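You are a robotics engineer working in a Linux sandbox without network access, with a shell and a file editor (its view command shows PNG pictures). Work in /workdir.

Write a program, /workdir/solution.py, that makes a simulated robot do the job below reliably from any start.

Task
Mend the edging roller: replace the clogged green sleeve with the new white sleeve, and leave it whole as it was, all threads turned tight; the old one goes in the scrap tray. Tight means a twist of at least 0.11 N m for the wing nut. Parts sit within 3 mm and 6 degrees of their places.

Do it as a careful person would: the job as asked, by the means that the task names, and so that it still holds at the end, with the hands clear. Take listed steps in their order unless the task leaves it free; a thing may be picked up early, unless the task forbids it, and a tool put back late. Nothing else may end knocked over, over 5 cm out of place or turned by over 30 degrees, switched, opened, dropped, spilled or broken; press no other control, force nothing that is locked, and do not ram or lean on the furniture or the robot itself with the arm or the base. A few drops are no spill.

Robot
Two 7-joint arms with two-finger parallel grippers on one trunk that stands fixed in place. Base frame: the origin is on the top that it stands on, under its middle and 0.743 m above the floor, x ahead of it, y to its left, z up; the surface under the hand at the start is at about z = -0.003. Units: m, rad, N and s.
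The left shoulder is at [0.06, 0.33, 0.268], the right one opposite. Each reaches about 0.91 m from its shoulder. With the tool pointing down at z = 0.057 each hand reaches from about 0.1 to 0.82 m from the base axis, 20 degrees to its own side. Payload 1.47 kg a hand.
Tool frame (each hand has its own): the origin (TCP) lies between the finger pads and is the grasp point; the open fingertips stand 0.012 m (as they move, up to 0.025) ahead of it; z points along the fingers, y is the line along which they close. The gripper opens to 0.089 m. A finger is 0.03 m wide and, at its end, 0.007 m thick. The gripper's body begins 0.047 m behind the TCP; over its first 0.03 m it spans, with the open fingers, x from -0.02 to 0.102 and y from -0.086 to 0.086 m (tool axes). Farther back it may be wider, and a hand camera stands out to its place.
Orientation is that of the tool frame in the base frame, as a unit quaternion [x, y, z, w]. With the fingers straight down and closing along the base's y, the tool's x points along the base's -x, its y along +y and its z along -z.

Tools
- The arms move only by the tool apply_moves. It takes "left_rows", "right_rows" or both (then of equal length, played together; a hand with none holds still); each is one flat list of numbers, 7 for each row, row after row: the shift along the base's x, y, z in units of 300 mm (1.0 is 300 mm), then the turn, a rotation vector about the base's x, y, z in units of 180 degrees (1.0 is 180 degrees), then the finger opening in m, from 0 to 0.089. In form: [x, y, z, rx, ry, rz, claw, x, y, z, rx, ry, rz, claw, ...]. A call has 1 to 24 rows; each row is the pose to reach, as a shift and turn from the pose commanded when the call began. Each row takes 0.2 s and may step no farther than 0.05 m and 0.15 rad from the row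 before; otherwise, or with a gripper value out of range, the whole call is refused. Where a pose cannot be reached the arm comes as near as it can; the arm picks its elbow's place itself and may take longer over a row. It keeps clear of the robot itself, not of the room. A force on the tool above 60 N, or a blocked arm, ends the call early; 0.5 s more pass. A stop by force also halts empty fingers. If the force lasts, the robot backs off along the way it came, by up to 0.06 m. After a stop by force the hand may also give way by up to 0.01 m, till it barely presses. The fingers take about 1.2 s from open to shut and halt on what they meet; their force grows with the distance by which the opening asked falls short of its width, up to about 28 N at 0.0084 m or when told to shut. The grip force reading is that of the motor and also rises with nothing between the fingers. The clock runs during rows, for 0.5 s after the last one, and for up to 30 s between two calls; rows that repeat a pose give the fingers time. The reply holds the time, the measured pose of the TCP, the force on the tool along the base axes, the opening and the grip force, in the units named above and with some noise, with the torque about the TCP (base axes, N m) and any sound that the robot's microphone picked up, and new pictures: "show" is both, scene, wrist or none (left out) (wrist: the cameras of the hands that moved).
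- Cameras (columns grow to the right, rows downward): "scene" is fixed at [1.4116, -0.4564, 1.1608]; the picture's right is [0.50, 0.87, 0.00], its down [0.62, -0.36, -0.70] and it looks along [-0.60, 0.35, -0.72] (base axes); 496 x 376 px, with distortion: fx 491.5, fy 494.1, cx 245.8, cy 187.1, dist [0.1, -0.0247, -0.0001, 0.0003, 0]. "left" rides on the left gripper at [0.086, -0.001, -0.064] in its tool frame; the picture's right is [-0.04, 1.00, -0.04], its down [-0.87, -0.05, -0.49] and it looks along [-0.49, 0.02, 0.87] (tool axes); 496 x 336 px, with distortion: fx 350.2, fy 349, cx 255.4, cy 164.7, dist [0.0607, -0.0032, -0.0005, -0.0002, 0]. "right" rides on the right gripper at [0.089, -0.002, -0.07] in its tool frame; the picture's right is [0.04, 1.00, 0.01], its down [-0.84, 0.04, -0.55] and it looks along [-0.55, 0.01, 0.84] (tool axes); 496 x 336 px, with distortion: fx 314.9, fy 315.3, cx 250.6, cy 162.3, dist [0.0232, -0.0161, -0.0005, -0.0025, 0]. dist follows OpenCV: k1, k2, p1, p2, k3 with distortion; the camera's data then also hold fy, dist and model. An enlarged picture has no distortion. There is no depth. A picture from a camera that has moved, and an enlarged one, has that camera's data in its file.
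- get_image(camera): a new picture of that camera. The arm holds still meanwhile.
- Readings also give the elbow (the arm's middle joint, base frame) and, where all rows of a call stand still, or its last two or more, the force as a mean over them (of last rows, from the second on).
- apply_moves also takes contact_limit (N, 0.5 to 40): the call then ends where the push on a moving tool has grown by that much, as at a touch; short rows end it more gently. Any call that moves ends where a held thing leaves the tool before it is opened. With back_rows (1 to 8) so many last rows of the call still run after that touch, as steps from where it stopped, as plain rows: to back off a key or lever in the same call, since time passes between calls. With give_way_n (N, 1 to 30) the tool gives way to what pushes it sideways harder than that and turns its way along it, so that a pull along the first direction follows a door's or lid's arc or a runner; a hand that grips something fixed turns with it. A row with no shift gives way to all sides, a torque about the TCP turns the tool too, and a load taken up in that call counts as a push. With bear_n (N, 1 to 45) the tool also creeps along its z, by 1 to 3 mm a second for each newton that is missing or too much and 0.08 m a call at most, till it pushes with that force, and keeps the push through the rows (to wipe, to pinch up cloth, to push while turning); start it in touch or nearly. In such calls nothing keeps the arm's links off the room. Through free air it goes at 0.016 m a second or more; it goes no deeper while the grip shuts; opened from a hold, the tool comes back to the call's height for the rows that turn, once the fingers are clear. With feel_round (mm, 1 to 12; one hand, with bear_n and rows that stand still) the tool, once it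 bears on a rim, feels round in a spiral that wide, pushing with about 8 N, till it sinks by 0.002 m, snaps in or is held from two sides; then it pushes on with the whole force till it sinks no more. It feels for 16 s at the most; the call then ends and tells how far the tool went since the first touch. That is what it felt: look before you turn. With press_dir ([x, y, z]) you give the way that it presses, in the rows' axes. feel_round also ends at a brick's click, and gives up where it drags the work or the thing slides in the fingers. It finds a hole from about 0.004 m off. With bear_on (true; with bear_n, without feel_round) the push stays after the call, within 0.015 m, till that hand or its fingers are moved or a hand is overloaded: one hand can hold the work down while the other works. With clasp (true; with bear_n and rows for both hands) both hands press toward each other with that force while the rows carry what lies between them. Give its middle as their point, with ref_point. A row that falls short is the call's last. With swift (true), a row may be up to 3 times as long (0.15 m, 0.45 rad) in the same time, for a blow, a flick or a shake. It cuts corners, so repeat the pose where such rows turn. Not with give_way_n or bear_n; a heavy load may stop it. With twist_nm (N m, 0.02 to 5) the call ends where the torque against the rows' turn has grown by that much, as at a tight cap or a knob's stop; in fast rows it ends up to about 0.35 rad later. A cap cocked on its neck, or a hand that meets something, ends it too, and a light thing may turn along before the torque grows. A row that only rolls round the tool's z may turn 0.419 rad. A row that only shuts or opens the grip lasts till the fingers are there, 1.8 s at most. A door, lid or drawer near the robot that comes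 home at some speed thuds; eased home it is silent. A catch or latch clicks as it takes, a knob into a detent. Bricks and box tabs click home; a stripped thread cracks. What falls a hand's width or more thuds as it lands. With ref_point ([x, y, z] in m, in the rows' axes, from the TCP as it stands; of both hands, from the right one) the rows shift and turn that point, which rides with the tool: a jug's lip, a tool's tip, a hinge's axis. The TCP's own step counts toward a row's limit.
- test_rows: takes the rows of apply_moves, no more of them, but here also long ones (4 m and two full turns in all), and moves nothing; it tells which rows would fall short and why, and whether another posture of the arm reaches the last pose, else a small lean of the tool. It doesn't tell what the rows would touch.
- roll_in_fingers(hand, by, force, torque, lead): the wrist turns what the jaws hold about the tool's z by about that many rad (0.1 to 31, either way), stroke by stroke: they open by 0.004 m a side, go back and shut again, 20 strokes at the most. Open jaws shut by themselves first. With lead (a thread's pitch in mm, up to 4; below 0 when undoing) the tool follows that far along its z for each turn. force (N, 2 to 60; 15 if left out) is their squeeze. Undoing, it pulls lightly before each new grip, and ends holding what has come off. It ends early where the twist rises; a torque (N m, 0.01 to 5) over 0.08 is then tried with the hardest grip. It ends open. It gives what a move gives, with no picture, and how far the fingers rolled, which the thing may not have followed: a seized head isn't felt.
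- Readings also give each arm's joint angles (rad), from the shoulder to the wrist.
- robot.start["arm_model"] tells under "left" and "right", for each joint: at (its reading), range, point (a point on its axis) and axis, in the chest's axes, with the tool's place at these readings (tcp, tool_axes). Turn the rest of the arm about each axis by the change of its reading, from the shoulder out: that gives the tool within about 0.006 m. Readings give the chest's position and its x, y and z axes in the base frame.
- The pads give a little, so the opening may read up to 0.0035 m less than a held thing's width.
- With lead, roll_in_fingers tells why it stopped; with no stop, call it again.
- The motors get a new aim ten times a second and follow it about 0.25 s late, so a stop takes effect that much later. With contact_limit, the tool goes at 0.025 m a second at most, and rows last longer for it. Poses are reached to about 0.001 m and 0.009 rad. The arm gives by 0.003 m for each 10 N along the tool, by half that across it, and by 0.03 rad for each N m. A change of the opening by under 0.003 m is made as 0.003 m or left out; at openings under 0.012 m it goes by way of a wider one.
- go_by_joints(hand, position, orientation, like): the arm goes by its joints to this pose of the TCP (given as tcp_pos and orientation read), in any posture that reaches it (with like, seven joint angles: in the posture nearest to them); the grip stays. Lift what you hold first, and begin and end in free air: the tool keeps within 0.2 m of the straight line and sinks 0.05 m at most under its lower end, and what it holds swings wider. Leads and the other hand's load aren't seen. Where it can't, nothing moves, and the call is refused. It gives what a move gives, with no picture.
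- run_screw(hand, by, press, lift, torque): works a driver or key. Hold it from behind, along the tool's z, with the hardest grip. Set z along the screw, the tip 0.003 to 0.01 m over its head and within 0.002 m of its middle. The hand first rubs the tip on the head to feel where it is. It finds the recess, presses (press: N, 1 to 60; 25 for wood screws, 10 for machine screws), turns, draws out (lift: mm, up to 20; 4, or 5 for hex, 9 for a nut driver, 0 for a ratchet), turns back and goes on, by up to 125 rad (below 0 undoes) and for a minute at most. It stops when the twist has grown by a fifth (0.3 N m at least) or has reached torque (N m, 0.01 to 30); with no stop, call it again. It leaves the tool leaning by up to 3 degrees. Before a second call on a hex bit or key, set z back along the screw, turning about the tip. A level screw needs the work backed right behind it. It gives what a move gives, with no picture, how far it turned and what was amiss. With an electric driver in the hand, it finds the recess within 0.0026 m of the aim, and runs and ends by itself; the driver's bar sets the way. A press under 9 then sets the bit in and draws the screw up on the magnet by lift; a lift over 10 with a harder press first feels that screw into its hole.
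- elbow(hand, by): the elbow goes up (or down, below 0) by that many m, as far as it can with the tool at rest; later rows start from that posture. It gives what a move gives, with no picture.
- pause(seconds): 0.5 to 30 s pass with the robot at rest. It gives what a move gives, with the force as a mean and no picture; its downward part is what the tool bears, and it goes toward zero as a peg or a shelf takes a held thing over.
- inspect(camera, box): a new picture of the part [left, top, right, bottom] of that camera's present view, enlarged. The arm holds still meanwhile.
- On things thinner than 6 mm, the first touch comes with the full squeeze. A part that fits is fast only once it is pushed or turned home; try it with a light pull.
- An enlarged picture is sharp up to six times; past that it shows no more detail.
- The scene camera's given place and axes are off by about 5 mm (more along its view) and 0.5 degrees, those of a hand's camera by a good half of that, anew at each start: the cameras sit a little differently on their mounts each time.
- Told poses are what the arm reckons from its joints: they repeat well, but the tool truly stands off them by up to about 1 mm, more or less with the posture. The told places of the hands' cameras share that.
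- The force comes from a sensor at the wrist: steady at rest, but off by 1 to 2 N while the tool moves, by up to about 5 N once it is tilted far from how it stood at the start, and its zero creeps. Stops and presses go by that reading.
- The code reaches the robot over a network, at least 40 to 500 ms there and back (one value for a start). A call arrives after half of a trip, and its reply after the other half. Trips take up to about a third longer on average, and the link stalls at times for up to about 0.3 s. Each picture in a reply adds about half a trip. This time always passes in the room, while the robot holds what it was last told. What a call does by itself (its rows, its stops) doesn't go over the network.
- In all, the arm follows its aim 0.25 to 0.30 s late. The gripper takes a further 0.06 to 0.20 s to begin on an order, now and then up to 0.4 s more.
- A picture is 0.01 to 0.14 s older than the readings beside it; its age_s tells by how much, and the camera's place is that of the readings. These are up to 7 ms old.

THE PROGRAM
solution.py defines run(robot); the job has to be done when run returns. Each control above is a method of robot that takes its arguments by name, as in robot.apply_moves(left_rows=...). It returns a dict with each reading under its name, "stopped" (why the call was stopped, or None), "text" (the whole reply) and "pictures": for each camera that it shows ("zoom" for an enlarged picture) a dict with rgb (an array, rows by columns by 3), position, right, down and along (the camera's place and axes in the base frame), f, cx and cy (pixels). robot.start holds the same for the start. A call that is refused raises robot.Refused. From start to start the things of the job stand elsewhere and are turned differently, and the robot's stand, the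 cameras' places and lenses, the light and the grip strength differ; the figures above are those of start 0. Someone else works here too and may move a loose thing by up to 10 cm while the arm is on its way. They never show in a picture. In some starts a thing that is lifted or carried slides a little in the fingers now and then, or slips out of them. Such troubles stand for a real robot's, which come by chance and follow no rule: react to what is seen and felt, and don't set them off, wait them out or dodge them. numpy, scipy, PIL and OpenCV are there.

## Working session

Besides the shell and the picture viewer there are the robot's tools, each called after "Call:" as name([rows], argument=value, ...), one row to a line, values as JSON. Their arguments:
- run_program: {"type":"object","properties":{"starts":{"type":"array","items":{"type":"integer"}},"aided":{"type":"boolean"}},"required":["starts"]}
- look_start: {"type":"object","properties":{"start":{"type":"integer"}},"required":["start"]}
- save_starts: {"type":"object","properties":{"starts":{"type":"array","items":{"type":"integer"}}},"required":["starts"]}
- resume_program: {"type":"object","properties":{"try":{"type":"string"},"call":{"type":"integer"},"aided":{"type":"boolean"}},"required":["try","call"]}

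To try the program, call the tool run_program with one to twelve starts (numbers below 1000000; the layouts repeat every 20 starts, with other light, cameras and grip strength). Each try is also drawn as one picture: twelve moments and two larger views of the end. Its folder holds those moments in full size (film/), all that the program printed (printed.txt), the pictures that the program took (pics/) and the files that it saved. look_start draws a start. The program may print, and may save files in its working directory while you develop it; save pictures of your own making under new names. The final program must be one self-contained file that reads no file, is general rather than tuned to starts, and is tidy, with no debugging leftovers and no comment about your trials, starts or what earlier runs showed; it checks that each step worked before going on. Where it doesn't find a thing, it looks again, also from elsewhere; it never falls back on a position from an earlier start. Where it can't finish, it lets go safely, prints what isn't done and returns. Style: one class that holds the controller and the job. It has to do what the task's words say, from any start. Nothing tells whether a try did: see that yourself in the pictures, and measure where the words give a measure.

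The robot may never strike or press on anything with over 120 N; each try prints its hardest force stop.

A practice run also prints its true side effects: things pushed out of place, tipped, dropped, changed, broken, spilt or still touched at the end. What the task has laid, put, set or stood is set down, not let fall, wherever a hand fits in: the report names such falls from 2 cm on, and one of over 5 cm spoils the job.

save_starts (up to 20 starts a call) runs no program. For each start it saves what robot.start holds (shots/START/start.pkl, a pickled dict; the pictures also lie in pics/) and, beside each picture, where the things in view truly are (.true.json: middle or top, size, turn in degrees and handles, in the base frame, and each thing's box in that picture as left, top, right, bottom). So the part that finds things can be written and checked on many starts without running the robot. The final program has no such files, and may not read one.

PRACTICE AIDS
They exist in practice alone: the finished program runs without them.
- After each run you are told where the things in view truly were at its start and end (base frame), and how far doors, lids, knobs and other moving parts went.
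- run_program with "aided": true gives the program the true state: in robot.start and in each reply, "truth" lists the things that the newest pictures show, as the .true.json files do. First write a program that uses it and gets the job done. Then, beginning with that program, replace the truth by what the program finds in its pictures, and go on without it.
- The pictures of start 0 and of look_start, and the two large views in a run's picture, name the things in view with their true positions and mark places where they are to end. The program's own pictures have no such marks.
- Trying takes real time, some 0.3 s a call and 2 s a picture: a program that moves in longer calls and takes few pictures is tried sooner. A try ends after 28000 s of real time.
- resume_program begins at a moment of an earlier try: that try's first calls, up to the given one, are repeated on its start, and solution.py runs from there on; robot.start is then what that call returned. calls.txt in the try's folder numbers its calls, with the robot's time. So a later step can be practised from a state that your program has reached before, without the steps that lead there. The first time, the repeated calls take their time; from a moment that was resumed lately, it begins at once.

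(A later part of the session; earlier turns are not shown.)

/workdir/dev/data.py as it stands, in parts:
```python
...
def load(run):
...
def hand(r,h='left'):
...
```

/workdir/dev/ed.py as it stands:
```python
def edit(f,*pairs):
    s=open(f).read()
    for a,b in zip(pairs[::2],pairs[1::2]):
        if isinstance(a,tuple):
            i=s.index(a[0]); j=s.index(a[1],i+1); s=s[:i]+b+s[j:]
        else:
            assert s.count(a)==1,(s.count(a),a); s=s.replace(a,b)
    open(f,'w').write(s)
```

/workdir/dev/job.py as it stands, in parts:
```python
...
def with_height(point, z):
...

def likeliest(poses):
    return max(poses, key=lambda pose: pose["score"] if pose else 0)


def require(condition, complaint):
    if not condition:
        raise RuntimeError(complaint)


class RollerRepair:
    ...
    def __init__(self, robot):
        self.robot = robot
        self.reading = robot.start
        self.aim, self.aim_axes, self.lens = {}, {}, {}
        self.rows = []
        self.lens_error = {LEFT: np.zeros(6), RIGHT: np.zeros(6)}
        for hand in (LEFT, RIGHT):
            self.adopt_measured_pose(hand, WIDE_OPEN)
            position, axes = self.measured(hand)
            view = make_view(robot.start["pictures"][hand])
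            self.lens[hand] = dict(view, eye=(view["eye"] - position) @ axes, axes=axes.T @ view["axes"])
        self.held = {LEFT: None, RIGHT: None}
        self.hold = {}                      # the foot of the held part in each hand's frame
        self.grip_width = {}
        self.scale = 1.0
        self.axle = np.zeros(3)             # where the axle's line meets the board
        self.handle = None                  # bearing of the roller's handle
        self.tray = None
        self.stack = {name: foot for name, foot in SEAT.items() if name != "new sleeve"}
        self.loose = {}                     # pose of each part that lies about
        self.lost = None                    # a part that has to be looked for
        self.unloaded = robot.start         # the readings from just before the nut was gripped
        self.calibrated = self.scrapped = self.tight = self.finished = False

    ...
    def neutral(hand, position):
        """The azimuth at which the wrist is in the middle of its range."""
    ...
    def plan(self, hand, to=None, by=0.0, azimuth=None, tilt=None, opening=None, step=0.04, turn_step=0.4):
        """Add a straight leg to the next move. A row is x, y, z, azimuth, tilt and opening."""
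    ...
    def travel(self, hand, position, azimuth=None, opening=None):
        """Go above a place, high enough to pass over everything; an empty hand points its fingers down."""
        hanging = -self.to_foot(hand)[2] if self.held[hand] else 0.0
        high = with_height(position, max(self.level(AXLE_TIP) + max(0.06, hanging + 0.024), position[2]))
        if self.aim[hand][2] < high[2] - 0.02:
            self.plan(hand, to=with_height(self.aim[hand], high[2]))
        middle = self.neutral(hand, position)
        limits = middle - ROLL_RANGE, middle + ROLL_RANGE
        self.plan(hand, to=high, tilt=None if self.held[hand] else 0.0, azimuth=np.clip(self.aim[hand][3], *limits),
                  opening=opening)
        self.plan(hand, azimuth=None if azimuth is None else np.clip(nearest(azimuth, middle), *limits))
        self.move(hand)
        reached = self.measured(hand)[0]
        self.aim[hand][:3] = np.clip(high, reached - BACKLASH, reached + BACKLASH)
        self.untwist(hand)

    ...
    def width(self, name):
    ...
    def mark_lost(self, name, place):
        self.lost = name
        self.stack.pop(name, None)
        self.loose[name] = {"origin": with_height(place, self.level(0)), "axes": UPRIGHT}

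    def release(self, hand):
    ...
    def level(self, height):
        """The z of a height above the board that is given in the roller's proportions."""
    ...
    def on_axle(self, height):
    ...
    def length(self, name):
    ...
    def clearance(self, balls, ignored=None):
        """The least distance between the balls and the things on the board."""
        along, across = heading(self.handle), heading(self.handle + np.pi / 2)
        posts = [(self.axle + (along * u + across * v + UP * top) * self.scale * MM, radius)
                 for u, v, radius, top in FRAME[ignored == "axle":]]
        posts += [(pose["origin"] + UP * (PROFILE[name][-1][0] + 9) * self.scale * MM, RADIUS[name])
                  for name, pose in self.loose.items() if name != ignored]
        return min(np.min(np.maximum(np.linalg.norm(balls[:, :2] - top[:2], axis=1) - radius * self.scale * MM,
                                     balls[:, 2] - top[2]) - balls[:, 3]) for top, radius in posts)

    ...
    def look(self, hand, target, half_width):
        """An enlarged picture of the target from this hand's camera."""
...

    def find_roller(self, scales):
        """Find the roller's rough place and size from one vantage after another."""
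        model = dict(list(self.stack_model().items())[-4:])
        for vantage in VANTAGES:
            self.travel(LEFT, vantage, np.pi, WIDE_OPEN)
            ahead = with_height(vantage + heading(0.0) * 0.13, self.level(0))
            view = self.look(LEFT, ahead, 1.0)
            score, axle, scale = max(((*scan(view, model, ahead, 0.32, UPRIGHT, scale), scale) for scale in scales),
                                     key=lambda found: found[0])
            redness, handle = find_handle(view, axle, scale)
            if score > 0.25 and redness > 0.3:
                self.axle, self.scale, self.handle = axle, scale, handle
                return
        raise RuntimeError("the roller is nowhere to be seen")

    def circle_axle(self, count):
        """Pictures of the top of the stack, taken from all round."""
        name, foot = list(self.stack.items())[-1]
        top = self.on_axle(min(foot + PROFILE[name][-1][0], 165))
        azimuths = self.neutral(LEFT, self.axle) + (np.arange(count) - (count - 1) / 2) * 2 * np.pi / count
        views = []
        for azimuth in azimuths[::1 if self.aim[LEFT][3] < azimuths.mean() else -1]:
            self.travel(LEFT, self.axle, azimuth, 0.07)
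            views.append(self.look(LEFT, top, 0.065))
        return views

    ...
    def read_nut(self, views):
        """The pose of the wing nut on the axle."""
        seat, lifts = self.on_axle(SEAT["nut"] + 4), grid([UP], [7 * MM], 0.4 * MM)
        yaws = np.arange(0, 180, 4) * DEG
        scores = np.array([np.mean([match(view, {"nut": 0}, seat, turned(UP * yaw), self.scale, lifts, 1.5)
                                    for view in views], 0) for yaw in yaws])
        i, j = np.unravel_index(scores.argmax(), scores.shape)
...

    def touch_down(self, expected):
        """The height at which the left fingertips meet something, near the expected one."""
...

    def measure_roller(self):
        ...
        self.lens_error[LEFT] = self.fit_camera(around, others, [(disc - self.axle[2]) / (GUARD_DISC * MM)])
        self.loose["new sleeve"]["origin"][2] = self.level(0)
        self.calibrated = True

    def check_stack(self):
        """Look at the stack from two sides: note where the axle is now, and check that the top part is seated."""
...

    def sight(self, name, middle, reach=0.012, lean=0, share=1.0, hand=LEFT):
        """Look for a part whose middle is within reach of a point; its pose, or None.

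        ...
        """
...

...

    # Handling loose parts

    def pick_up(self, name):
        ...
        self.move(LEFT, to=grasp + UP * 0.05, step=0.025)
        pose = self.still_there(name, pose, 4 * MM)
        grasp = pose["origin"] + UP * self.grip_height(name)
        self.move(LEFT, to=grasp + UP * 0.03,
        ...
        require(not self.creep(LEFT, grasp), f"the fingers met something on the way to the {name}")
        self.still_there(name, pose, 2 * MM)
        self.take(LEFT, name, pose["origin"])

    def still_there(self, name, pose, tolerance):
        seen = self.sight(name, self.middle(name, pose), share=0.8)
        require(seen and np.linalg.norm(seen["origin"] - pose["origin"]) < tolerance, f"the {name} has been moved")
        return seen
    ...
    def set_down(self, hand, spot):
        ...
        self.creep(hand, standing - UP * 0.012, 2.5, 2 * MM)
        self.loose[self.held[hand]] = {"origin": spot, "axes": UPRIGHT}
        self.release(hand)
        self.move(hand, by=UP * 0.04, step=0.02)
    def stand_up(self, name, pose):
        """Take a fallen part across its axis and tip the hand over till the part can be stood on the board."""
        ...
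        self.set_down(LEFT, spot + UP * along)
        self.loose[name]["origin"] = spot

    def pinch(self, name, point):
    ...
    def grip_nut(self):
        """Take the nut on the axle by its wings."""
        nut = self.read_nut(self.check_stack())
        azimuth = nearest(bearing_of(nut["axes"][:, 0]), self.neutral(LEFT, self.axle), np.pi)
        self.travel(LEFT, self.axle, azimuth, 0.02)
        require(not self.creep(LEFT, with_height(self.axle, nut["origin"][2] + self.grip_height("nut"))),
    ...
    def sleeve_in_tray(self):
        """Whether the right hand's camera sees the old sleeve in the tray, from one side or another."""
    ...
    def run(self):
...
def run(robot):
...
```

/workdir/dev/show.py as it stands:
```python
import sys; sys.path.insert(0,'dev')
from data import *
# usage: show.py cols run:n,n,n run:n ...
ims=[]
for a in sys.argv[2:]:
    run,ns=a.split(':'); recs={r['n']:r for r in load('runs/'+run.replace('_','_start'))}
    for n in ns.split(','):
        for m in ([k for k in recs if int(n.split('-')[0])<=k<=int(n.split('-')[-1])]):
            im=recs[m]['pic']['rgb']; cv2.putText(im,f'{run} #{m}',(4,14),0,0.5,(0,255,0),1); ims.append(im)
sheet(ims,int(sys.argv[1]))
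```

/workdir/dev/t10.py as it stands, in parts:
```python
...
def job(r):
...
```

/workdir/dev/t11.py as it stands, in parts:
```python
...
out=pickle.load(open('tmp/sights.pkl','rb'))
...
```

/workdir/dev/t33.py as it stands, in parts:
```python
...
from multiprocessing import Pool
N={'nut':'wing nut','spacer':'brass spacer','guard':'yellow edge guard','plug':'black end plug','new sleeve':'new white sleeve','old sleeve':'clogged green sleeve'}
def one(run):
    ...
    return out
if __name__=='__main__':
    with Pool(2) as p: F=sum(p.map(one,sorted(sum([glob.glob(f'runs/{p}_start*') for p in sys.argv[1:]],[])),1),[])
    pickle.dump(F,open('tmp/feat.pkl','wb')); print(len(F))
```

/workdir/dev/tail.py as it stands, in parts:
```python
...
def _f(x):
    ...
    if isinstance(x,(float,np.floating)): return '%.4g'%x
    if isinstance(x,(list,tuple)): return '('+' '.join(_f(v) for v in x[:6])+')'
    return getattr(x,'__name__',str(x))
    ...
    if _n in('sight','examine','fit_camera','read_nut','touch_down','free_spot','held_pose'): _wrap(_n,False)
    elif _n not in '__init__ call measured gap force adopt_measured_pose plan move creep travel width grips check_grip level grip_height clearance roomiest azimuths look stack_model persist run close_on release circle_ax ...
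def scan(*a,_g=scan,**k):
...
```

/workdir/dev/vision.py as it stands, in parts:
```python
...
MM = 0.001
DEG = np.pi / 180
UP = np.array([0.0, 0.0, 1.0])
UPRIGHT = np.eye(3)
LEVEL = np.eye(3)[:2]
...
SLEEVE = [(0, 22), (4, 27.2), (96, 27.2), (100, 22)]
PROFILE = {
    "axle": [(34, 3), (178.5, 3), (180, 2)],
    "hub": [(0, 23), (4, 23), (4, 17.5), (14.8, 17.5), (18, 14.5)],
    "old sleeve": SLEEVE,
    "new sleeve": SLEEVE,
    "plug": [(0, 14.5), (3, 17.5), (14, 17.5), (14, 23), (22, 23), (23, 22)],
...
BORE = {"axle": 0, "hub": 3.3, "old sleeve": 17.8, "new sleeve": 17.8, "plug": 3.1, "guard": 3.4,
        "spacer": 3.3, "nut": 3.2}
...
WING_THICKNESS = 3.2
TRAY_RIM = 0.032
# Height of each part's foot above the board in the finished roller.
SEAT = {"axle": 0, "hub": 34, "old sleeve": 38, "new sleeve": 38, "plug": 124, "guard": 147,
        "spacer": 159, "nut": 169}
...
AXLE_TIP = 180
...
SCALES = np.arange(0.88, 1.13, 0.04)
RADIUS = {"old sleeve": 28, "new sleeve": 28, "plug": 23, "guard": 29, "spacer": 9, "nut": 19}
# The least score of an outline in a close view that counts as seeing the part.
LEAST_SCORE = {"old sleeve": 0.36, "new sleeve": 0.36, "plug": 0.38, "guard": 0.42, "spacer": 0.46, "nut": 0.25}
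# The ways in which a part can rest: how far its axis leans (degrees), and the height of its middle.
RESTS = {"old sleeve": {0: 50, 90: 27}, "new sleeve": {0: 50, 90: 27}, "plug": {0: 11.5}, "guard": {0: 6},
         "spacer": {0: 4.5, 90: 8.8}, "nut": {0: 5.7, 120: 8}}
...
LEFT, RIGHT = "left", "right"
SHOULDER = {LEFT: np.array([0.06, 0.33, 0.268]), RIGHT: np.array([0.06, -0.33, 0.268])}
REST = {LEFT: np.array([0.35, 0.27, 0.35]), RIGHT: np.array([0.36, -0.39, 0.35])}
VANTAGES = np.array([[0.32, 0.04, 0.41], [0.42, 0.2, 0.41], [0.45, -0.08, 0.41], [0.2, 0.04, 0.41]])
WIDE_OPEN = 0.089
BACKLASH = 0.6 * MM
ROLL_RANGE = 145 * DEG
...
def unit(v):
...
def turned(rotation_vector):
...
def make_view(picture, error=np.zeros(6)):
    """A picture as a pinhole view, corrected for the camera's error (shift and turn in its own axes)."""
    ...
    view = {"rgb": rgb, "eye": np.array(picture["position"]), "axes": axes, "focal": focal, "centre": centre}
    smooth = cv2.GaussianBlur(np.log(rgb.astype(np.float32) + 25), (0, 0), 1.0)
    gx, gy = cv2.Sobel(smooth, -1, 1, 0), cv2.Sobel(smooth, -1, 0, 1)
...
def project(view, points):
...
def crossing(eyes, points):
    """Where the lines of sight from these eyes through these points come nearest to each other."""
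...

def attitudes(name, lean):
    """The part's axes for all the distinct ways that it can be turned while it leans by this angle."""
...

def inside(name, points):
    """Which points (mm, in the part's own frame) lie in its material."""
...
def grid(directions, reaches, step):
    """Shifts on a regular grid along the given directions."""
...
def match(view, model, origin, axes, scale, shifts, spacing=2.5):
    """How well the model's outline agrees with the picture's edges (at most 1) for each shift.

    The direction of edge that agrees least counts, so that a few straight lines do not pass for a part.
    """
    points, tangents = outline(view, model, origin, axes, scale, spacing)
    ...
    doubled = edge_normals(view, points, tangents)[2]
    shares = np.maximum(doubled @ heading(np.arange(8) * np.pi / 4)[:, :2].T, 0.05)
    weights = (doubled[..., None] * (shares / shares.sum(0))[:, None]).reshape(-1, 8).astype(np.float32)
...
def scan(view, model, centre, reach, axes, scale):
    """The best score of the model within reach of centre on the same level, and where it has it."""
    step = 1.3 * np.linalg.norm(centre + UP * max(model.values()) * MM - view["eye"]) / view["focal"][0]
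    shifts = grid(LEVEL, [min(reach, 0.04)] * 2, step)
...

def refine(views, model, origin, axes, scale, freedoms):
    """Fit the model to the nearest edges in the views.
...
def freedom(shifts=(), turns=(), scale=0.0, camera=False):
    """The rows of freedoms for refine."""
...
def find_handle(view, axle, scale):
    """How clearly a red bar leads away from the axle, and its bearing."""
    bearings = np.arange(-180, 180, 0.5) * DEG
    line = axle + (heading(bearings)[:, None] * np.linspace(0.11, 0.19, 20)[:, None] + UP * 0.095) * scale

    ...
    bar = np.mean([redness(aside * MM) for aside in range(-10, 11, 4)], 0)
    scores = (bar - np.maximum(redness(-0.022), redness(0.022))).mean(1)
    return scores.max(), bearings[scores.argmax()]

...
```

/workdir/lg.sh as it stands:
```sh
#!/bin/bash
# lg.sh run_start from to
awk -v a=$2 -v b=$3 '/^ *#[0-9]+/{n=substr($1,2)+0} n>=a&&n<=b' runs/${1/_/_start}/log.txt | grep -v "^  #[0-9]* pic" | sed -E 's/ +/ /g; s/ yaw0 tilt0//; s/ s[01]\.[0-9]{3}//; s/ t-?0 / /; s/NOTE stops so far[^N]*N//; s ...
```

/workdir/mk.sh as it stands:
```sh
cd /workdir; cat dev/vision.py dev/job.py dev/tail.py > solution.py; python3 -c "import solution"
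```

View /workdir/tmp/m.png

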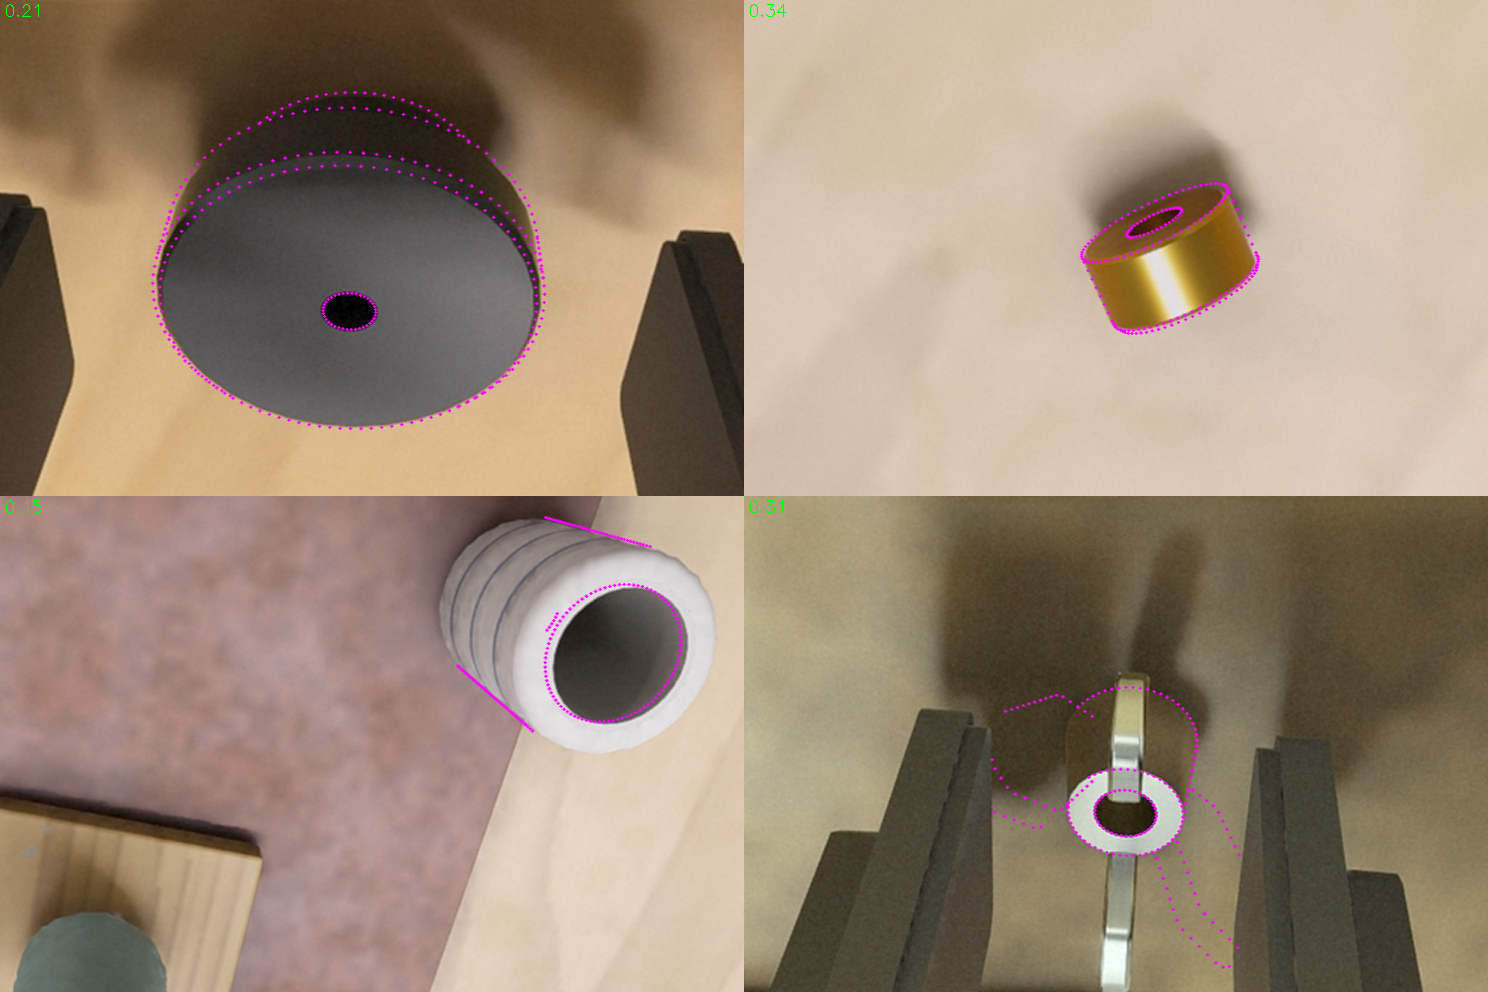

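```bash
cd /workdir && python3 - <<'E'
import sys; sys.path.insert(0,'dev')
from ed import edit
edit('dev/vision.py',
('def attitudes(','def inside('),
'''def lean_of(pose):
    """The angle between a part's axis and the upright, in whole degrees."""
    return round(np.arccos(np.clip(pose["axes"][2, 2], -1, 1)) / DEG)


def attitudes(name, middle, lean):
    """The part's middle and axes for all the distinct ways that it can be turned while it leans by this angle."""
    span = 1 if lean == 0 and name != "nut" else 180 if lean in (0, 90) else 360
    return [(middle, turned(UP * yaw * DEG) @ turned([lean * DEG, 0, 0])) for yaw in range(0, span, 4)]


''',
('LEAST_SCORE = ','\n'),'LEAST_SCORE = {"old sleeve": 0.34, "new sleeve": 0.34, "plug": 0.38, "guard": 0.38, "spacer": 0.39, "nut": 0.23}',
'TRAY_RIM = 0.032\n','TRAY_RIM = 0.032\nBOARD_THICKNESS = 6 * MM\n',
'WIDE_OPEN = 0.089\n','ARM_LENGTH, HAND_LENGTH = 0.715, 0.26      # from the shoulder to the wrist, and on to the TCP\nWIDE_OPEN = 0.089\n',
)
edit('dev/job.py',
('def likeliest(','def require('),
'''def within_reach(hand, position):
    """The nearest place to this one from which the hand, fingers down, can still rise a little."""
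    outward = with_height(position - SHOULDER[hand], 0)
    reach = np.sqrt(ARM_LENGTH ** 2 - (position[2] + 0.05 + HAND_LENGTH - SHOULDER[hand][2]) ** 2)
    return position - unit(outward) * max(np.linalg.norm(outward) - reach, 0)


''',
'self.loose = {}                     # pose of each part that lies about','self.loose = {}                     # the spot on which each loose part rests',
'''        if self.aim[hand][2] < high[2] - 0.02:
            self.plan(hand, to=with_height(self.aim[hand], high[2]))
''','''        high = high if self.held[hand] else within_reach(hand, high)
        if self.aim[hand][2] < high[2] - 0.02:
            self.plan(hand, to=within_reach(hand, with_height(self.aim[hand], high[2])))
''',
'''        self.loose[name] = {"origin": with_height(place, self.level(0)), "axes": UPRIGHT}
''','''        self.loose[name] = with_height(place, self.level(0))
''',
'''        posts += [(pose["origin"] + UP * (PROFILE[name][-1][0] + 9) * self.scale * MM, RADIUS[name])
                  for name, pose in self.loose.items() if name != ignored]
''','''        posts += [(spot + UP * (self.length(name) + 9 * MM), RADIUS[name])
                  for name, spot in self.loose.items() if name != ignored]
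''',
'''        self.loose["new sleeve"]["origin"][2] = self.level(0)
''','''        self.loose["new sleeve"][2] = self.level(0)
''',
('        seat, lifts = self.on_axle(SEAT["nut"] + 4)','    def touch_down('),
'''        seat, shifts = self.on_axle(SEAT["nut"] + 4), grid(np.eye(3), [MM, MM, 7 * MM], 0.5 * MM)
        yaws = np.arange(0, 180, 4) * DEG
        scores = np.array([np.mean([match(view, {"nut": 0}, seat, turned(UP * yaw), self.scale, shifts, 1.5)
                                    for view in views], 0) for yaw in yaws])
        i, j = np.unravel_index(scores.argmax(), scores.shape)
        if scores[i, j] < 0.8 * LEAST_SCORE["nut"]:
            self.mark_lost("nut", self.axle)
            raise RuntimeError("the wing nut is not on the axle")
        return refine(views, {"nut": 0}, seat + shifts[j], turned(UP * yaws[i]), self.scale,
                      freedom(np.eye(3) * MM, [UP * 0.1]))

''',
('    def sight(self','    # Handling loose parts'),
'''    def sight(self, name, guesses, reach=0.012, share=1.0, hand=LEFT):
        """Look for a part within reach of each guess (its middle and axes); the likeliest pose, or None.

        A share below 1 lets a less clear match pass.
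        """
        model, half, middles = {name: 0}, self.length(name) / 2, np.array([middle for middle, _ in guesses])
        view = self.look(hand, (middles.min(0) + middles.max(0)) / 2,
                         1.4 * (reach + max(RADIUS[name] * MM, half)) + np.ptp(middles[:, 2]) / 2)
        _, origin, axes = max(((*scan(view, model, middle - axes[:, 2] * half, reach, axes, self.scale), axes)
                               for middle, axes in guesses), key=lambda found: found[0])
        fit = refine([view], model, origin, axes, self.scale, freedom(LEVEL * 3 * MM, [UP * 0.1], 0.002))
        score = match(view, model, fit["origin"], fit["axes"], fit["scale"], np.zeros((1, 3)), 0.7)[0]
        return dict(fit, view=view, score=score) if score > share * LEAST_SCORE[name] else None

    def sight_resting(self, name, spot, reach=0.012, share=1.0, hand=LEFT):
        """Look for a part that stands or lies within reach of a spot; its pose, or None."""
        guesses = [guess for lean, height in RESTS[name].items()
                   for guess in attitudes(name, spot + UP * height * self.scale * MM, lean)]
        return self.sight(name, guesses, reach, share, hand)

    def examine(self, name, pose):
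        """Look at a likely part from two sides, which also tells its height; its pose, or None."""
        poses = []
        for side in (-1, 1):
            middle = self.middle(name, pose)
            self.travel(LEFT, middle, self.neutral(LEFT, middle) + side * np.pi / 2, WIDE_OPEN)
            view = self.look(LEFT, middle, 0.05 + self.length(name))
            shifts = grid([8 * unit(pose["view"]["eye"] - middle), *LEVEL], [4 * MM] * 3, 0.4 * MM)
            middle += shifts[match(view, {name: 0}, pose["origin"], pose["axes"], self.scale, shifts).argmax()]
            pose = self.sight(name, attitudes(name, middle, lean_of(pose)), share=0.8)
            if not pose:
                return None
            poses.append(pose)
        views = [seen["view"] for seen in poses]
        middle = crossing([view["eye"] for view in views], [self.middle(name, seen) for seen in poses])
        fit = refine(views, {name: 0}, pose["origin"] + middle - self.middle(name, pose), pose["axes"], self.scale,
                     freedom(np.eye(3) * 3 * MM, [UP * 0.1]))
        return fit if np.mean([seen["score"] for seen in poses]) > LEAST_SCORE[name] else None

    def note_resting(self, name, pose):
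        """Note where a part rests; a height near that of the board or the table is taken for just that."""
        spot = self.middle(name, pose) - UP * RESTS[name][lean_of(pose)] * self.scale * MM
        sink = min(spot[2] - self.level(0), spot[2] - self.level(0) + BOARD_THICKNESS, key=abs)
        error = UP * (sink if abs(sink) < 3 * MM else 0)
        self.loose[name] = spot - error
        return dict(pose, origin=pose["origin"] - error)

    def search(self, name, last):
        """Search round a place for a loose part from one side after another, first near it and then farther."""
        last = with_height(last, self.level(0))
        vantage = with_height(np.clip(last[:2], [0.25, -0.05], [0.5, 0.3]), self.level(AXLE_TIP) + 0.16)
        for reach, turn in product((0.08, 0.24), (-135, -45, 45, 135)):
            azimuth = self.neutral(LEFT, vantage) + turn * DEG
            for spot in sorted(last + grid(LEVEL, [reach] * 2, 0.08), key=lambda near: np.linalg.norm(near - last)):
                ahead, aside = (vantage - spot)[:2] @ turned(UP * azimuth)[:2, :2]
                if abs(aside) > ahead + 0.13 or ahead < -0.05 or spot[0] < 0.06:
                    continue
                if np.linalg.norm(self.aim[LEFT][:4] - np.r_[vantage, azimuth]) > 0.01:
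                    self.travel(LEFT, vantage, azimuth, WIDE_OPEN)
                pose = self.sight_resting(name, spot, 0.04, 0.7)
                pose = pose and self.sight(name, attitudes(name, self.middle(name, pose), lean_of(pose)), share=0.8)
                pose = pose and not self.is_other_sleeve(name, pose) and self.examine(name, pose)
                if pose and not self.is_other_sleeve(name, pose):
                    return self.note_resting(name, pose)
        raise RuntimeError(f"the {name} is nowhere to be seen")

    def is_other_sleeve(self, name, pose):
        """The two sleeves have the same shape, and are told apart by where each is known to be."""
        places = [spot for other, spot in self.loose.items() if other != name and PROFILE[other] is SLEEVE]
        places += [self.axle, self.tray] if self.scrapped else [self.axle]
        distances = np.linalg.norm((places - self.middle(name, pose))[:, :2], axis=1)
        return PROFILE[name] is SLEEVE and distances.min() < 0.045

    def find(self, name):
        """The pose of a loose part, which is looked for first where it stood last; a fallen one is stood up."""
        for _ in range(4):
            last = self.loose[name]
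            self.travel(LEFT, last, self.neutral(LEFT, last) - np.pi / 2, WIDE_OPEN)
            pose = self.sight_resting(name, last)
            if not pose or lean_of(pose):
                pose = self.search(name, last)
            if not lean_of(pose):
                return self.note_resting(name, pose)
            self.stand_up(name, pose)
        raise RuntimeError(f"the {name} does not stay upright")

    def find_lost(self):
        """Look for the lost part in the tray, on the axle, and round the place where it was lost."""
        name = self.lost
        if name == "old sleeve" and self.tray is not None and self.sleeve_in_tray():
            self.scrapped = True
            del self.loose[name]
        elif self.find_on_axle(name):
            del self.loose[name]
        else:
            self.search(name, self.loose[name])
        self.lost = None

    def find_on_axle(self, name):
        """Tell whether a part is at the top of the stack, and if so note its height. A sleeve may sit askew."""
        self.travel(LEFT, self.axle, opening=WIDE_OPEN)
        highest, leans = (SEAT[name] + 16, [0, 4]) if PROFILE[name] is SLEEVE else (AXLE_TIP, [0])
        guesses = [guess for foot, lean in product(range(SEAT[name], highest, 3), leans)
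                   for guess in attitudes(name, self.on_axle(foot) + UP * self.length(name) / 2, lean)]
        pose = self.sight(name, guesses, 0.016, 0.8)
        pose = pose and self.examine(name, pose)
        lift = (pose["origin"][2] - self.level(SEAT[name])) / (self.scale * MM) if pose else -np.inf
        if lift > -3:
            self.stack[name] = SEAT[name] + (lift if lift > 1.5 else 0)
        return name in self.stack

''',
'''        pose = self.still_there(name, pose, 4 * MM)
''','''        pose = self.still_there(name, pose, 0.012, 4 * MM)
''',
'''        self.still_there(name, pose, 2 * MM)
''','''        self.still_there(name, pose, 0.04, 2 * MM)
''',
'''    def still_there(self, name, pose, tolerance):
        seen = self.sight(name, self.middle(name, pose), share=0.8)
''','''    def still_there(self, name, pose, reach, tolerance):
        seen = self.sight(name, [(self.middle(name, pose), pose["axes"])], reach, 0.7)
''',
'''        self.loose[self.held[hand]] = {"origin": spot, "axes": UPRIGHT}
''','''        self.loose[self.held[hand]] = with_height(spot, self.level(0))
''',
'''        self.loose[name]["origin"] = spot
''','',
'''        self.check_stack()
        self.travel(LEFT, self.axle, opening=self.width(name) + 0.02)
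''','''        if self.stack[name] == SEAT[name]:
            self.check_stack()
        self.travel(LEFT, self.axle, opening=self.width(name) + (14 + 2 * BORE[name]) * MM)
''',
)
edit('dev/tail.py','sight_resting azimuths_along','sight_resting note_resting azimuths_along',
"    if isinstance(x,(list,tuple)): return","    if isinstance(x,list) and x and isinstance(x[0],tuple): return _f(x[0][0])+'x%d'%len(x)\n    if isinstance(x,(list,tuple)): return")
E
grep -n 'loose\[.*\]\["\|"lean"\|likeliest' dev/job.py; ./mk.sh; cat dev/t10.py | head -40
```

```text
418:        """Look for a part within reach of each guess (its middle and axes); the likeliest pose, or None.
import sys; sys.path.insert(0,'dev')
from data import *; import vision as V
from vision import *
from multiprocessing import Pool
out=pickle.load(open('tmp/sights.pkl','rb'))
mode=sys.argv[1]
if 'top' in mode:
    pe=V.part_edges
    def f(name,eye,sp):
        p,t=pe(name,eye,sp)
        k=p[:,2]>(10 if name=='nut' else -1); return p[k],t[k]
    V.part_edges=f
def job(r):
    t=r['truth']['wing nut']; o=np.r_[t['centre'][:2],r['axle'][2]]
    v=V.make_view(r['pic'],r['err']['left']); v['hand']=hand(r)
    if v['hand'][0][2]<0.2: return
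    ray=v['axes']@np.r_[(np.array([248,168])-v['centre'])/v['focal'],1]; c=v['eye']+ray*(o[2]+.009-v['eye'][2])/ray[2]; c[2]=o[2]
    fine=r['pic']['f']>1200
    reach=.012 if fine else .065
    pos=np.abs(c-o).max()<reach and t['foot_top_z'][0]<.05
    if not pos and r['n']%4: return
    s,p,yaw=max(((*scan(v,{'nut':0},c,reach,turned(UP*y),r['scale']),y) for y in np.arange(0,180,6)*DEG),key=lambda x:x[0])
    s2,p,yaw=max(((*scan(v,{'nut':0},p,.002,turned(UP*y),r['scale']),y) for y in yaw+np.arange(-4,5,1)*DEG),key=lambda x:x[0])
    fit=refine([v],{'nut':0},p,turned(UP*yaw),r['scale'],freedom(LEVEL*3*MM,[UP*.1]))
    s3=match(v,{'nut':0},fit['origin'],fit['axes'],r['scale'],np.zeros((1,3)),0.7)[0]
    return r['run'],r['n'],fine,pos,np.linalg.norm(fit['origin']-o)*1000,s,s2,s3,fit['quality']
cv2.setNumThreads(1)
R=[x for x in Pool(2).map(job,out) if x]
for fine in (0,1):
    for pos in (1,0):
        A=np.array([x[4:] for x in R if x[2]==fine and x[3]==pos]); print('fine',fine,'pos',pos,len(A),'min',A.min(0),'med',np.median(A,0),'max',A.max(0))
```

```bash
cd /workdir && cat > dev/t35.py <<'E'
"""offline check of stack scans, nut reading, slide and cross-part confusion"""
import sys,re,glob,pickle; sys.path.insert(0,'dev')
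from data import *
import vision as V
from vision import *
from multiprocessing import Pool
N={'nut':'wing nut','spacer':'brass spacer','guard':'yellow edge guard','plug':'black end plug','new sleeve':'new white sleeve','old sleeve':'clogged green sleeve'}
def sight(v,name,G,s,reach):
    model={name:0}; half=PROFILE[name][-1][0]*s*MM/2
    sc,o,ax=max(((*scan(v,model,m-ax[:,2]*half,reach,ax,s),ax) for m,ax in G),key=lambda f:f[0])
    fit=refine([v],model,o,ax,s,freedom(LEVEL*3*MM,[UP*0.1],0.002))
    return match(v,model,fit['origin'],fit['axes'],fit['scale'],np.zeros((1,3)),0.7)[0],fit
def one(run):
    cv2.setNumThreads(1); out=[]; recs=load(run); tag=run[5:].replace('start','')
    view=lambda r:dict(make_view(r['pic'],r['err'][r['cam']]),hand=hand(r,r['cam']))
    done=set()
    for i,r in enumerate(recs):
        by=r['by']; s=r['scale']; T=r['truth']
        if 'find_roller' in by and i==0:
            v=view(r); model={k:SEAT[k] for k in ('old sleeve','plug','guard','spacer')}
            sc,p,sl=max(((*scan(v,model,np.array([.45,.04,0]),0.32,UPRIGHT,q),q) for q in SCALES),key=lambda f:f[0])
            out.append(('roller',tag,r['n'],sc,np.linalg.norm(p[:2]-T[N['guard']]['centre'][:2])*1e3))
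        if by[-3:-1]==['check_stack','circle_axle'] and i+1<len(recs) and recs[i+1]['by']==by and i-1 not in done:
            done.add(i); vs=[view(r),view(recs[i+1])]; model={k:SEAT[k] for k in r['stack'] if k!='nut'}
            P=[scan(v,model,r['axle'],0.02,UPRIGHT,s) for v in vs]
            out.append(('stack '+list(model)[-1],tag,r['n'],min(p[0] for p in P),max(np.linalg.norm(p[1]-recs[min(i+2,len(recs)-1)]['axle']) for p in P)*1e3))
            if list(model)[-1]=='spacer':
                ax=recs[min(i+2,len(recs)-1)]['axle']; seat=ax+UP*173*s*MM; sh=grid(np.eye(3),[MM,MM,7*MM],.5*MM); yaws=np.arange(0,180,4)*DEG
                S=np.array([np.mean([match(v,{'nut':0},seat,turned(UP*y),s,sh,1.5) for v in vs],0) for y in yaws]); a,b=np.unravel_index(S.argmax(),S.shape)
                out.append(('nut' if 'nut' in r['stack'] else 'NO nut',tag,r['n'],S.max(),abs((yaws[a]/DEG-T[N['nut']]['yaw']+90)%180-90)))
        if by[-3:]==['sight_resting','sight','look'] and by[0]=='find' and i%4==0:
            v=view(r); c=np.array(v['rgb'].shape[1::-1])/2
            A=min(N,key=lambda k:np.linalg.norm(project(v,np.array(T[N[k]]['centre']))-c) if N[k] in T else 1e9)
            if A in done: continue
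            done.add(A); spot=np.r_[T[N[A]]['centre'][:2],r['axle'][2]]
            for B in list(N)[:5]:
                if np.linalg.norm(np.subtract(T[N[B]]['centre'][:2],spot[:2]))<.03 and A!=B if N[B] in T else 0: continue
                sc,fit=sight(v,B,[g for l,h in RESTS[B].items() for g in attitudes(B,spot+UP*h*s*MM,l)],s,0.012 if A==B else 0.02)
                out.append((f'{A} as {B}',tag,r['n'],sc,lean_of(fit)))
    return out
if __name__=='__main__':
    with Pool(2) as p: F=sum(p.map(one,sorted(sum([glob.glob(f'runs/{p}_start*') for p in sys.argv[1:]],[])),1),[])
    for k in sorted({f[0] for f in F}):
        G=[f for f in F if f[0]==k]; w=max(G,key=lambda f:f[4]); print(k,len(G),np.quantile([f[3] for f in G],[0,.1,.5,1]),'worst',w[1],w[2],round(w[4],1))
E
time OMP_NUM_THREADS=1 OPENBLAS_NUM_THREADS=1 python3 dev/t35.py 016 020
```

```text
NO nut 42 [0.03 0.04 0.05 0.06] worst 020_129 107 76.0
nut 61 [0.27 0.35 0.42 0.56] worst 016_102 437 2.0
roller 24 [0.21 0.24 0.3  0.42] worst 016_102 6 193.2
stack guard 41 [0.37 0.4  0.5  0.59] worst 016_116 272 0.6
stack hub 29 [0.36 0.39 0.44 0.51] worst 020_123 246 0.7
stack new sleeve 39 [0.26 0.3  0.38 0.56] worst 016_113 277 0.8
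stack old sleeve 22 [0.3  0.35 0.44 0.55] worst 016_114 228 0.5
stack plug 40 [0.41 0.45 0.5  0.58] worst 020_127 271 0.8
stack spacer 103 [0.31 0.37 0.44 0.59] worst 016_105 360 0.7
real	1m9.696s
user	2m14.839s
sys	0m1.852s
```

```bash
cd /workdir && python3 - <<'E'
import pickle,collections
print(collections.Counter(tuple(r['by']) for r in pickle.load(open('runs/020_start120/recs.pkl','rb'))).most_common(8))
E
./lg.sh 016_102 3 12 | cut -c1-150; sed -i "s/if by\[-3:\]==\['sight_resting','sight','look'\] and by\[0\]=='find' and i%4==0:/if by[-2]=='sight' and by[0]=='likeliest' and r['cam']=='left' and r['read']['left_tcp_pos'][2]<.27:/; s/^    for k in sorted/    print([(f[1],round(f[3],2),round(f[4])) for f in F if f[0]=='roller'])\n    for k in sorted/" dev/t35.py; time OMP_NUM_THREADS=1 OPENBLAS_NUM_THREADS=1 python3 dev/t35.py 016 020 | grep -v "^stack" | sed 's/np.float32//g'
```

```text
[(('likeliest', '<genexpr>', 'sight', 'look'), 69), (('put_on', 'check_stack', 'circle_axle', 'look'), 12), (('pick_up', 'still_there', 'sight', 'look'), 12), (('search', 'examine', 'sight', 'look'), 9), (('grip_on_axle', 'check_stack', 'circle_axle', 'look'), 6), (('put_on', 'slip_on', 'note_slide', 'look'), 5), (('grip_nut', 'check_stack', 'circle_axle', 'look'), 4), (('find_lost', 'search', 'examine', 'look'), 4)]
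 #3 4s L [337.2 198.5 414.7] az-180 F [-0.2 0. 0. ] Tz 0.0 gap 88.9 
 #4 8s R [ 359.9 -390.2 349.9] az0 F [ 0.1 -0.1 -0.1] Tz 0.0 gap 88.9 J [-0. -0.6 -0.1 2.2 -0.1 1.5 -0.1]
> find_roller ([ 880. 920. 960. 1000. 1040. 1080. 1120.])
 #5 10s L [320.4 39.8 410.3] az-180 F [-0.2 0. 0. ] Tz 0.0 gap 88.9 
 #7 16s L [420.1 199.9 410.1] az-165 F [-0.3 -0.3 -0.1] Tz 0.0 gap 88.9 
 #9 23s L [450.1 -80.9 409.5] az180 F [0. 0. 0.1] Tz -0.01 gap 88.9 
 #11 30s L [384.2 37.2 318.3] az180 F [ 0.1 -0.2 0. ] Tz 0.0 gap 88.9 
 TRUE tray [706. 56. 6.] yaw 5.0 tilt 0
[('016_101', (0.36), 3), ('016_102', (0.23), 193), ('016_105', (0.21), 3), ('016_106', (0.33), 5), ('016_112', (0.34), 4), ('016_113', (0.24), 3), ('016_114', (0.35), 4), ('016_115', (0.25), 2), ('016_116', (0.3), 5), ('016_117', (0.25), 6), ('016_118', (0.32), 3), ('016_119', (0.24), 2), ('020_120', (0.31), 1), ('020_121', (0.36), 3), ('020_122', (0.27), 1), ('020_123', (0.29), 3), ('020_124', (0.3), 2), ('020_125', (0.3), 1), ('020_126', (0.35), 2), ('020_127', (0.32), 1), ('020_128', (0.27), 4), ('020_129', (0.42), 3), ('020_130', (0.24), 5), ('020_131', (0.31), 5)]
NO nut 42 [0.03 0.04 0.05 0.06] worst 020_129 107 76.0
guard as guard 12 [0.   0.06 0.65 0.67] worst 020_120 122 0
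guard as new sleeve 12 [0.   0.01 0.08 0.13] worst 020_120 122 90
guard as nut 12 [0.   0.01 0.1  0.1 ] worst 020_122 206 120
guard as plug 10 [0.06 0.06 0.08 0.11] worst 020_122 206 0
guard as spacer 12 [0.   0.01 0.1  0.19] worst 020_123 167 90
new sleeve as guard 12 [0.08 0.1  0.12 0.16] worst 020_120 56 0
new sleeve as new sleeve 12 [0.57 0.58 0.65 0.79] worst 020_120 56 0
new sleeve as nut 12 [0.01 0.04 0.08 0.17] worst 020_120 56 120
new sleeve as plug 12 [0.11 0.11 0.15 0.29] worst 020_120 56 0
new sleeve as spacer 12 [-0.13 -0.11  0.08  0.16] worst 020_120 56 90
nut 61 [0.27 0.35 0.42 0.56] worst 016_102 437 2.0
nut as guard 12 [0.02 0.03 0.04 0.06] worst 020_120 103 0
nut as new sleeve 12 [0.01 0.01 0.07 0.09] worst 020_120 103 90
nut as nut 12 [0.39 0.4  0.46 0.51] worst 020_131 165 120
nut as plug 12 [0.02 0.04 0.08 0.11] worst 020_120 103 0
nut as spacer 12 [0.07 0.17 0.24 0.34] worst 020_131 165 90
old sleeve as guard 3 [-0.   -0.    0.    0.02] worst 020_122 449 0
old sleeve as new sleeve 3 [0.05 0.06 0.12 0.13] worst 020_122 449 90
old sleeve as nut 3 [0.02 0.02 0.02 0.03] worst 020_122 449 120
old sleeve as plug 3 [-0.01 -0.01 -0.01  0.07] worst 020_122 449 0
old sleeve as spacer 3 [-0.02 -0.01  0.03  0.09] worst 020_122 449 90
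plug as guard 8 [-0.01  0.    0.1   0.13] worst 020_120 164 0
plug as new sleeve 8 [0.02 0.05 0.08 0.18] worst 020_128 225 90
plug as nut 8 [-0.    0.01  0.05  0.09] worst 020_123 136 120
plug as plug 8 [0.   0.   0.72 0.8 ] worst 020_120 164 0
plug as spacer 8 [-0.17 -0.09 -0.03  0.02] worst 020_120 164 90
roller 24 [0.21 0.24 0.3  0.42] worst 016_102 6 193.2
spacer as guard 10 [0.08 0.09 0.11 0.14] worst 020_120 145 0
spacer as new sleeve 12 [-0.   -0.    0.02  0.07] worst 020_120 145 90
spacer as nut 12 [0.   0.01 0.08 0.11] worst 020_120 145 120
spacer as plug 10 [0.02 0.06 0.08 0.1 ] worst 020_120 145 0
spacer as spacer 12 [0.   0.05 0.56 0.64] worst 020_121 190 90
real	2m51.652s
user	5m29.025s
sys	0m1.345s
```

```bash
cd /workdir && python3 dev/show.py 3 016_102:6,8,10 016_105:6 020_122:6 020_129:6; python3 - <<'E'
import pickle,glob
print([(f.split('/')[1][-7:],n) for f in sorted(glob.glob('runs/0[12]*/recs.pkl')) for n in [sum('find_roller' in r['by'] for r in pickle.load(open(f,'rb'))[:6])] if n>1])
E
```

```text
[('tart102', 3), ('tart102', 3)]
```

View /workdir/tmp/m.png

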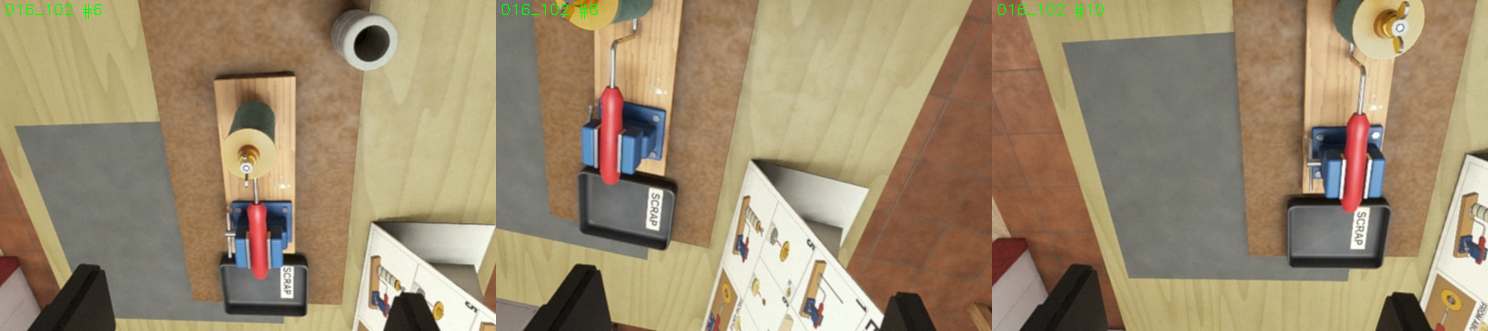

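```bash
cd /workdir && python3 - <<'E'
import sys; sys.path.insert(0,'dev')
from ed import edit
edit('dev/vision.py',
('    step = 1.3 * np.linalg.norm(centre','def refine('),
'''    if np.any(np.abs(project(view, centre) - np.array(view["rgb"].shape[1::-1]) / 2) > 400):
        return 0.0, centre
    step = 1.3 * np.linalg.norm(centre + UP * max(model.values()) * MM - view["eye"]) / view["focal"][0]
    shifts = grid(LEVEL, [reach] * 2, step)
    scores = match(view, model, centre, axes, scale, shifts, 3 * len(model) ** 0.5)
    return scores.max(), centre + shifts[scores.argmax()]


''',
('VANTAGES = ','\n'),'VANTAGES = np.array([[0.32, 0.04, 0.41], [0.32, 0.16, 0.41], [0.36, -0.08, 0.41], [0.22, 0.04, 0.41]])')
edit('dev/job.py',
('            score, axle, scale = max(((*scan(view, model, ahead','        raise RuntimeError("the roller is nowhere'),
'''            matches = [(*scan(view, model, tile, 0.04, UPRIGHT, scale), scale)
                       for tile, scale in product(ahead + grid(LEVEL, [0.32] * 2, 0.08), scales)]
            for score, axle, scale in sorted(matches, key=lambda found: -found[0])[:20]:
                redness, handle = find_handle(view, axle, scale)
                if score > 0.17 and redness > 0.3:
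                    self.axle, self.scale, self.handle = axle, scale, handle
                    return
''')
E
cat > dev/t36.py <<'E'
import sys,re,glob,pickle; sys.path.insert(0,'dev')
from data import *
from vision import *
from multiprocessing import Pool
def one(run):
    cv2.setNumThreads(1)
    try: r=load(run)[0]
    except Exception: return
    if 'find_roller' not in r['by']: return
    v=dict(make_view(r['pic']),hand=hand(r)); model={k:SEAT[k] for k in ('old sleeve','plug','guard','spacer')}; T=r['truth']['yellow edge guard']['centre'][:2]
    M=sorted([(*scan(v,model,t,0.04,UPRIGHT,s),s) for t,s in product(np.array([.45,.04,0])+grid(LEVEL,[.32]*2,.08),SCALES)],key=lambda f:-f[0])[:20]
    M=[(m[0],find_handle(v,m[1],m[2])[0],np.linalg.norm(m[1][:2]-T)*1e3) for m in M]
    t=[m for m in M if m[2]<15]; f=[m for m in M if m[2]>=15 and m[1]>.3]
    return (*(t[0] if t else (0,0,0)),*(f[0] if f else (0,0,0)),int(run.split('start')[1]))
with Pool(2) as p: F=np.array([f for f in p.map(one,sorted(glob.glob('runs/01[2-6]_*')+glob.glob('runs/02*')),1) if f])
print(len(F)); print(F[np.argsort(F[:,0]-F[:,3])][:8]); print(F[:,1].min())
E
time OMP_NUM_THREADS=1 OPENBLAS_NUM_THREADS=1 python3 dev/t36.py
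```

```text
42
[[  0.19   1.01   1.95   0.2    0.46  80.93 102.  ]
 [  0.19   1.01   1.95   0.2    0.46  80.93 102.  ]
 [  0.21   0.89   3.29   0.18   0.64  86.7  105.  ]
 [  0.22   0.85   7.56   0.17   0.64  86.7  105.  ]
 [  0.24   0.81   3.11   0.2    0.72  89.24 113.  ]
 [  0.25   0.82   5.77   0.21   0.74  94.17 117.  ]
 [  0.23   0.87   0.66   0.19   0.64  76.04 103.  ]
 [  0.23   0.92   4.77   0.18   0.79  96.88 110.  ]]
0.6905813284103769
real	1m23.187s
user	2m40.750s
sys	0m2.250s
```

```bash
cd /workdir && python3 - <<'E'
import sys; sys.path.insert(0,'dev')
from ed import edit
edit('dev/vision.py','[:, :2].T, 0.05)','[:, :2].T, 0.05 if len(model) == 1 else 1)',
'    The direction of edge that agrees least counts, so that a few straight lines do not pass for a part.\n',
'    For a lone part the direction of edge that agrees least counts, lest a few straight lines pass for it.\n')
E
time OMP_NUM_THREADS=1 OPENBLAS_NUM_THREADS=1 python3 dev/t36.py
```

```text
42
[[  0.26   1.07   3.03   0.25   0.46  80.93 102.  ]
 [  0.26   1.07   3.03   0.25   0.46  80.93 102.  ]
 [  0.28   0.92   2.28   0.24   0.56  84.11 105.  ]
 [  0.29   0.92   2.26   0.25   0.56  84.11 105.  ]
 [  0.29   0.68   5.23   0.24   0.61  87.57  17.  ]
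 [  0.31   0.8    4.7    0.26   0.66  86.4  113.  ]
 [  0.33   0.87   1.85   0.28   0.64  75.41 103.  ]
 [  0.29   0.95   2.72   0.23   0.79  96.88 110.  ]]
0.6808250403122632
real	1m20.667s
user	2m36.817s
sys	0m1.541s
```

```bash
cd /workdir && python3 - <<'E'
import sys; sys.path.insert(0,'dev')
from ed import edit
edit('dev/vision.py',
'"""How clearly a red bar leads away from the axle, and its bearing."""','"""How clearly a red bar, beginning some way off, leads away from the axle; and its bearing."""',
'np.linspace(0.11, 0.19, 20)[:, None]','np.linspace(0.035, 0.19, 32)[:, None]',
'''    scores = (bar - np.maximum(redness(-0.022), redness(0.022))).mean(1)
''','''    contrast = bar - np.maximum(redness(-0.022), redness(0.022))
    scores = contrast[:, 15:].mean(1) - np.maximum(contrast[:, :10].mean(1), 0)
''')
edit('dev/job.py','score > 0.17 and redness > 0.3','score > 0.2 and redness > 0.4')
E
time OMP_NUM_THREADS=1 OPENBLAS_NUM_THREADS=1 python3 dev/t36.py
```

```text
42
[[  0.26   1.07   3.03   0.25   0.46  80.93 102.  ]
 [  0.26   1.07   3.03   0.25   0.46  80.93 102.  ]
 [  0.28   0.92   2.28   0.24   0.56  84.11 105.  ]
 [  0.29   0.92   2.26   0.25   0.55  84.11 105.  ]
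 [  0.29   0.64   5.23   0.24   0.6   87.57  17.  ]
 [  0.31   0.8    4.7    0.26   0.66  86.4  113.  ]
 [  0.33   0.87   1.85   0.28   0.64  75.41 103.  ]
 [  0.29   0.95   2.72   0.23   0.79  96.88 110.  ]]
0.6444575115425336
real	1m15.887s
user	2m27.884s
sys	0m1.477s
```

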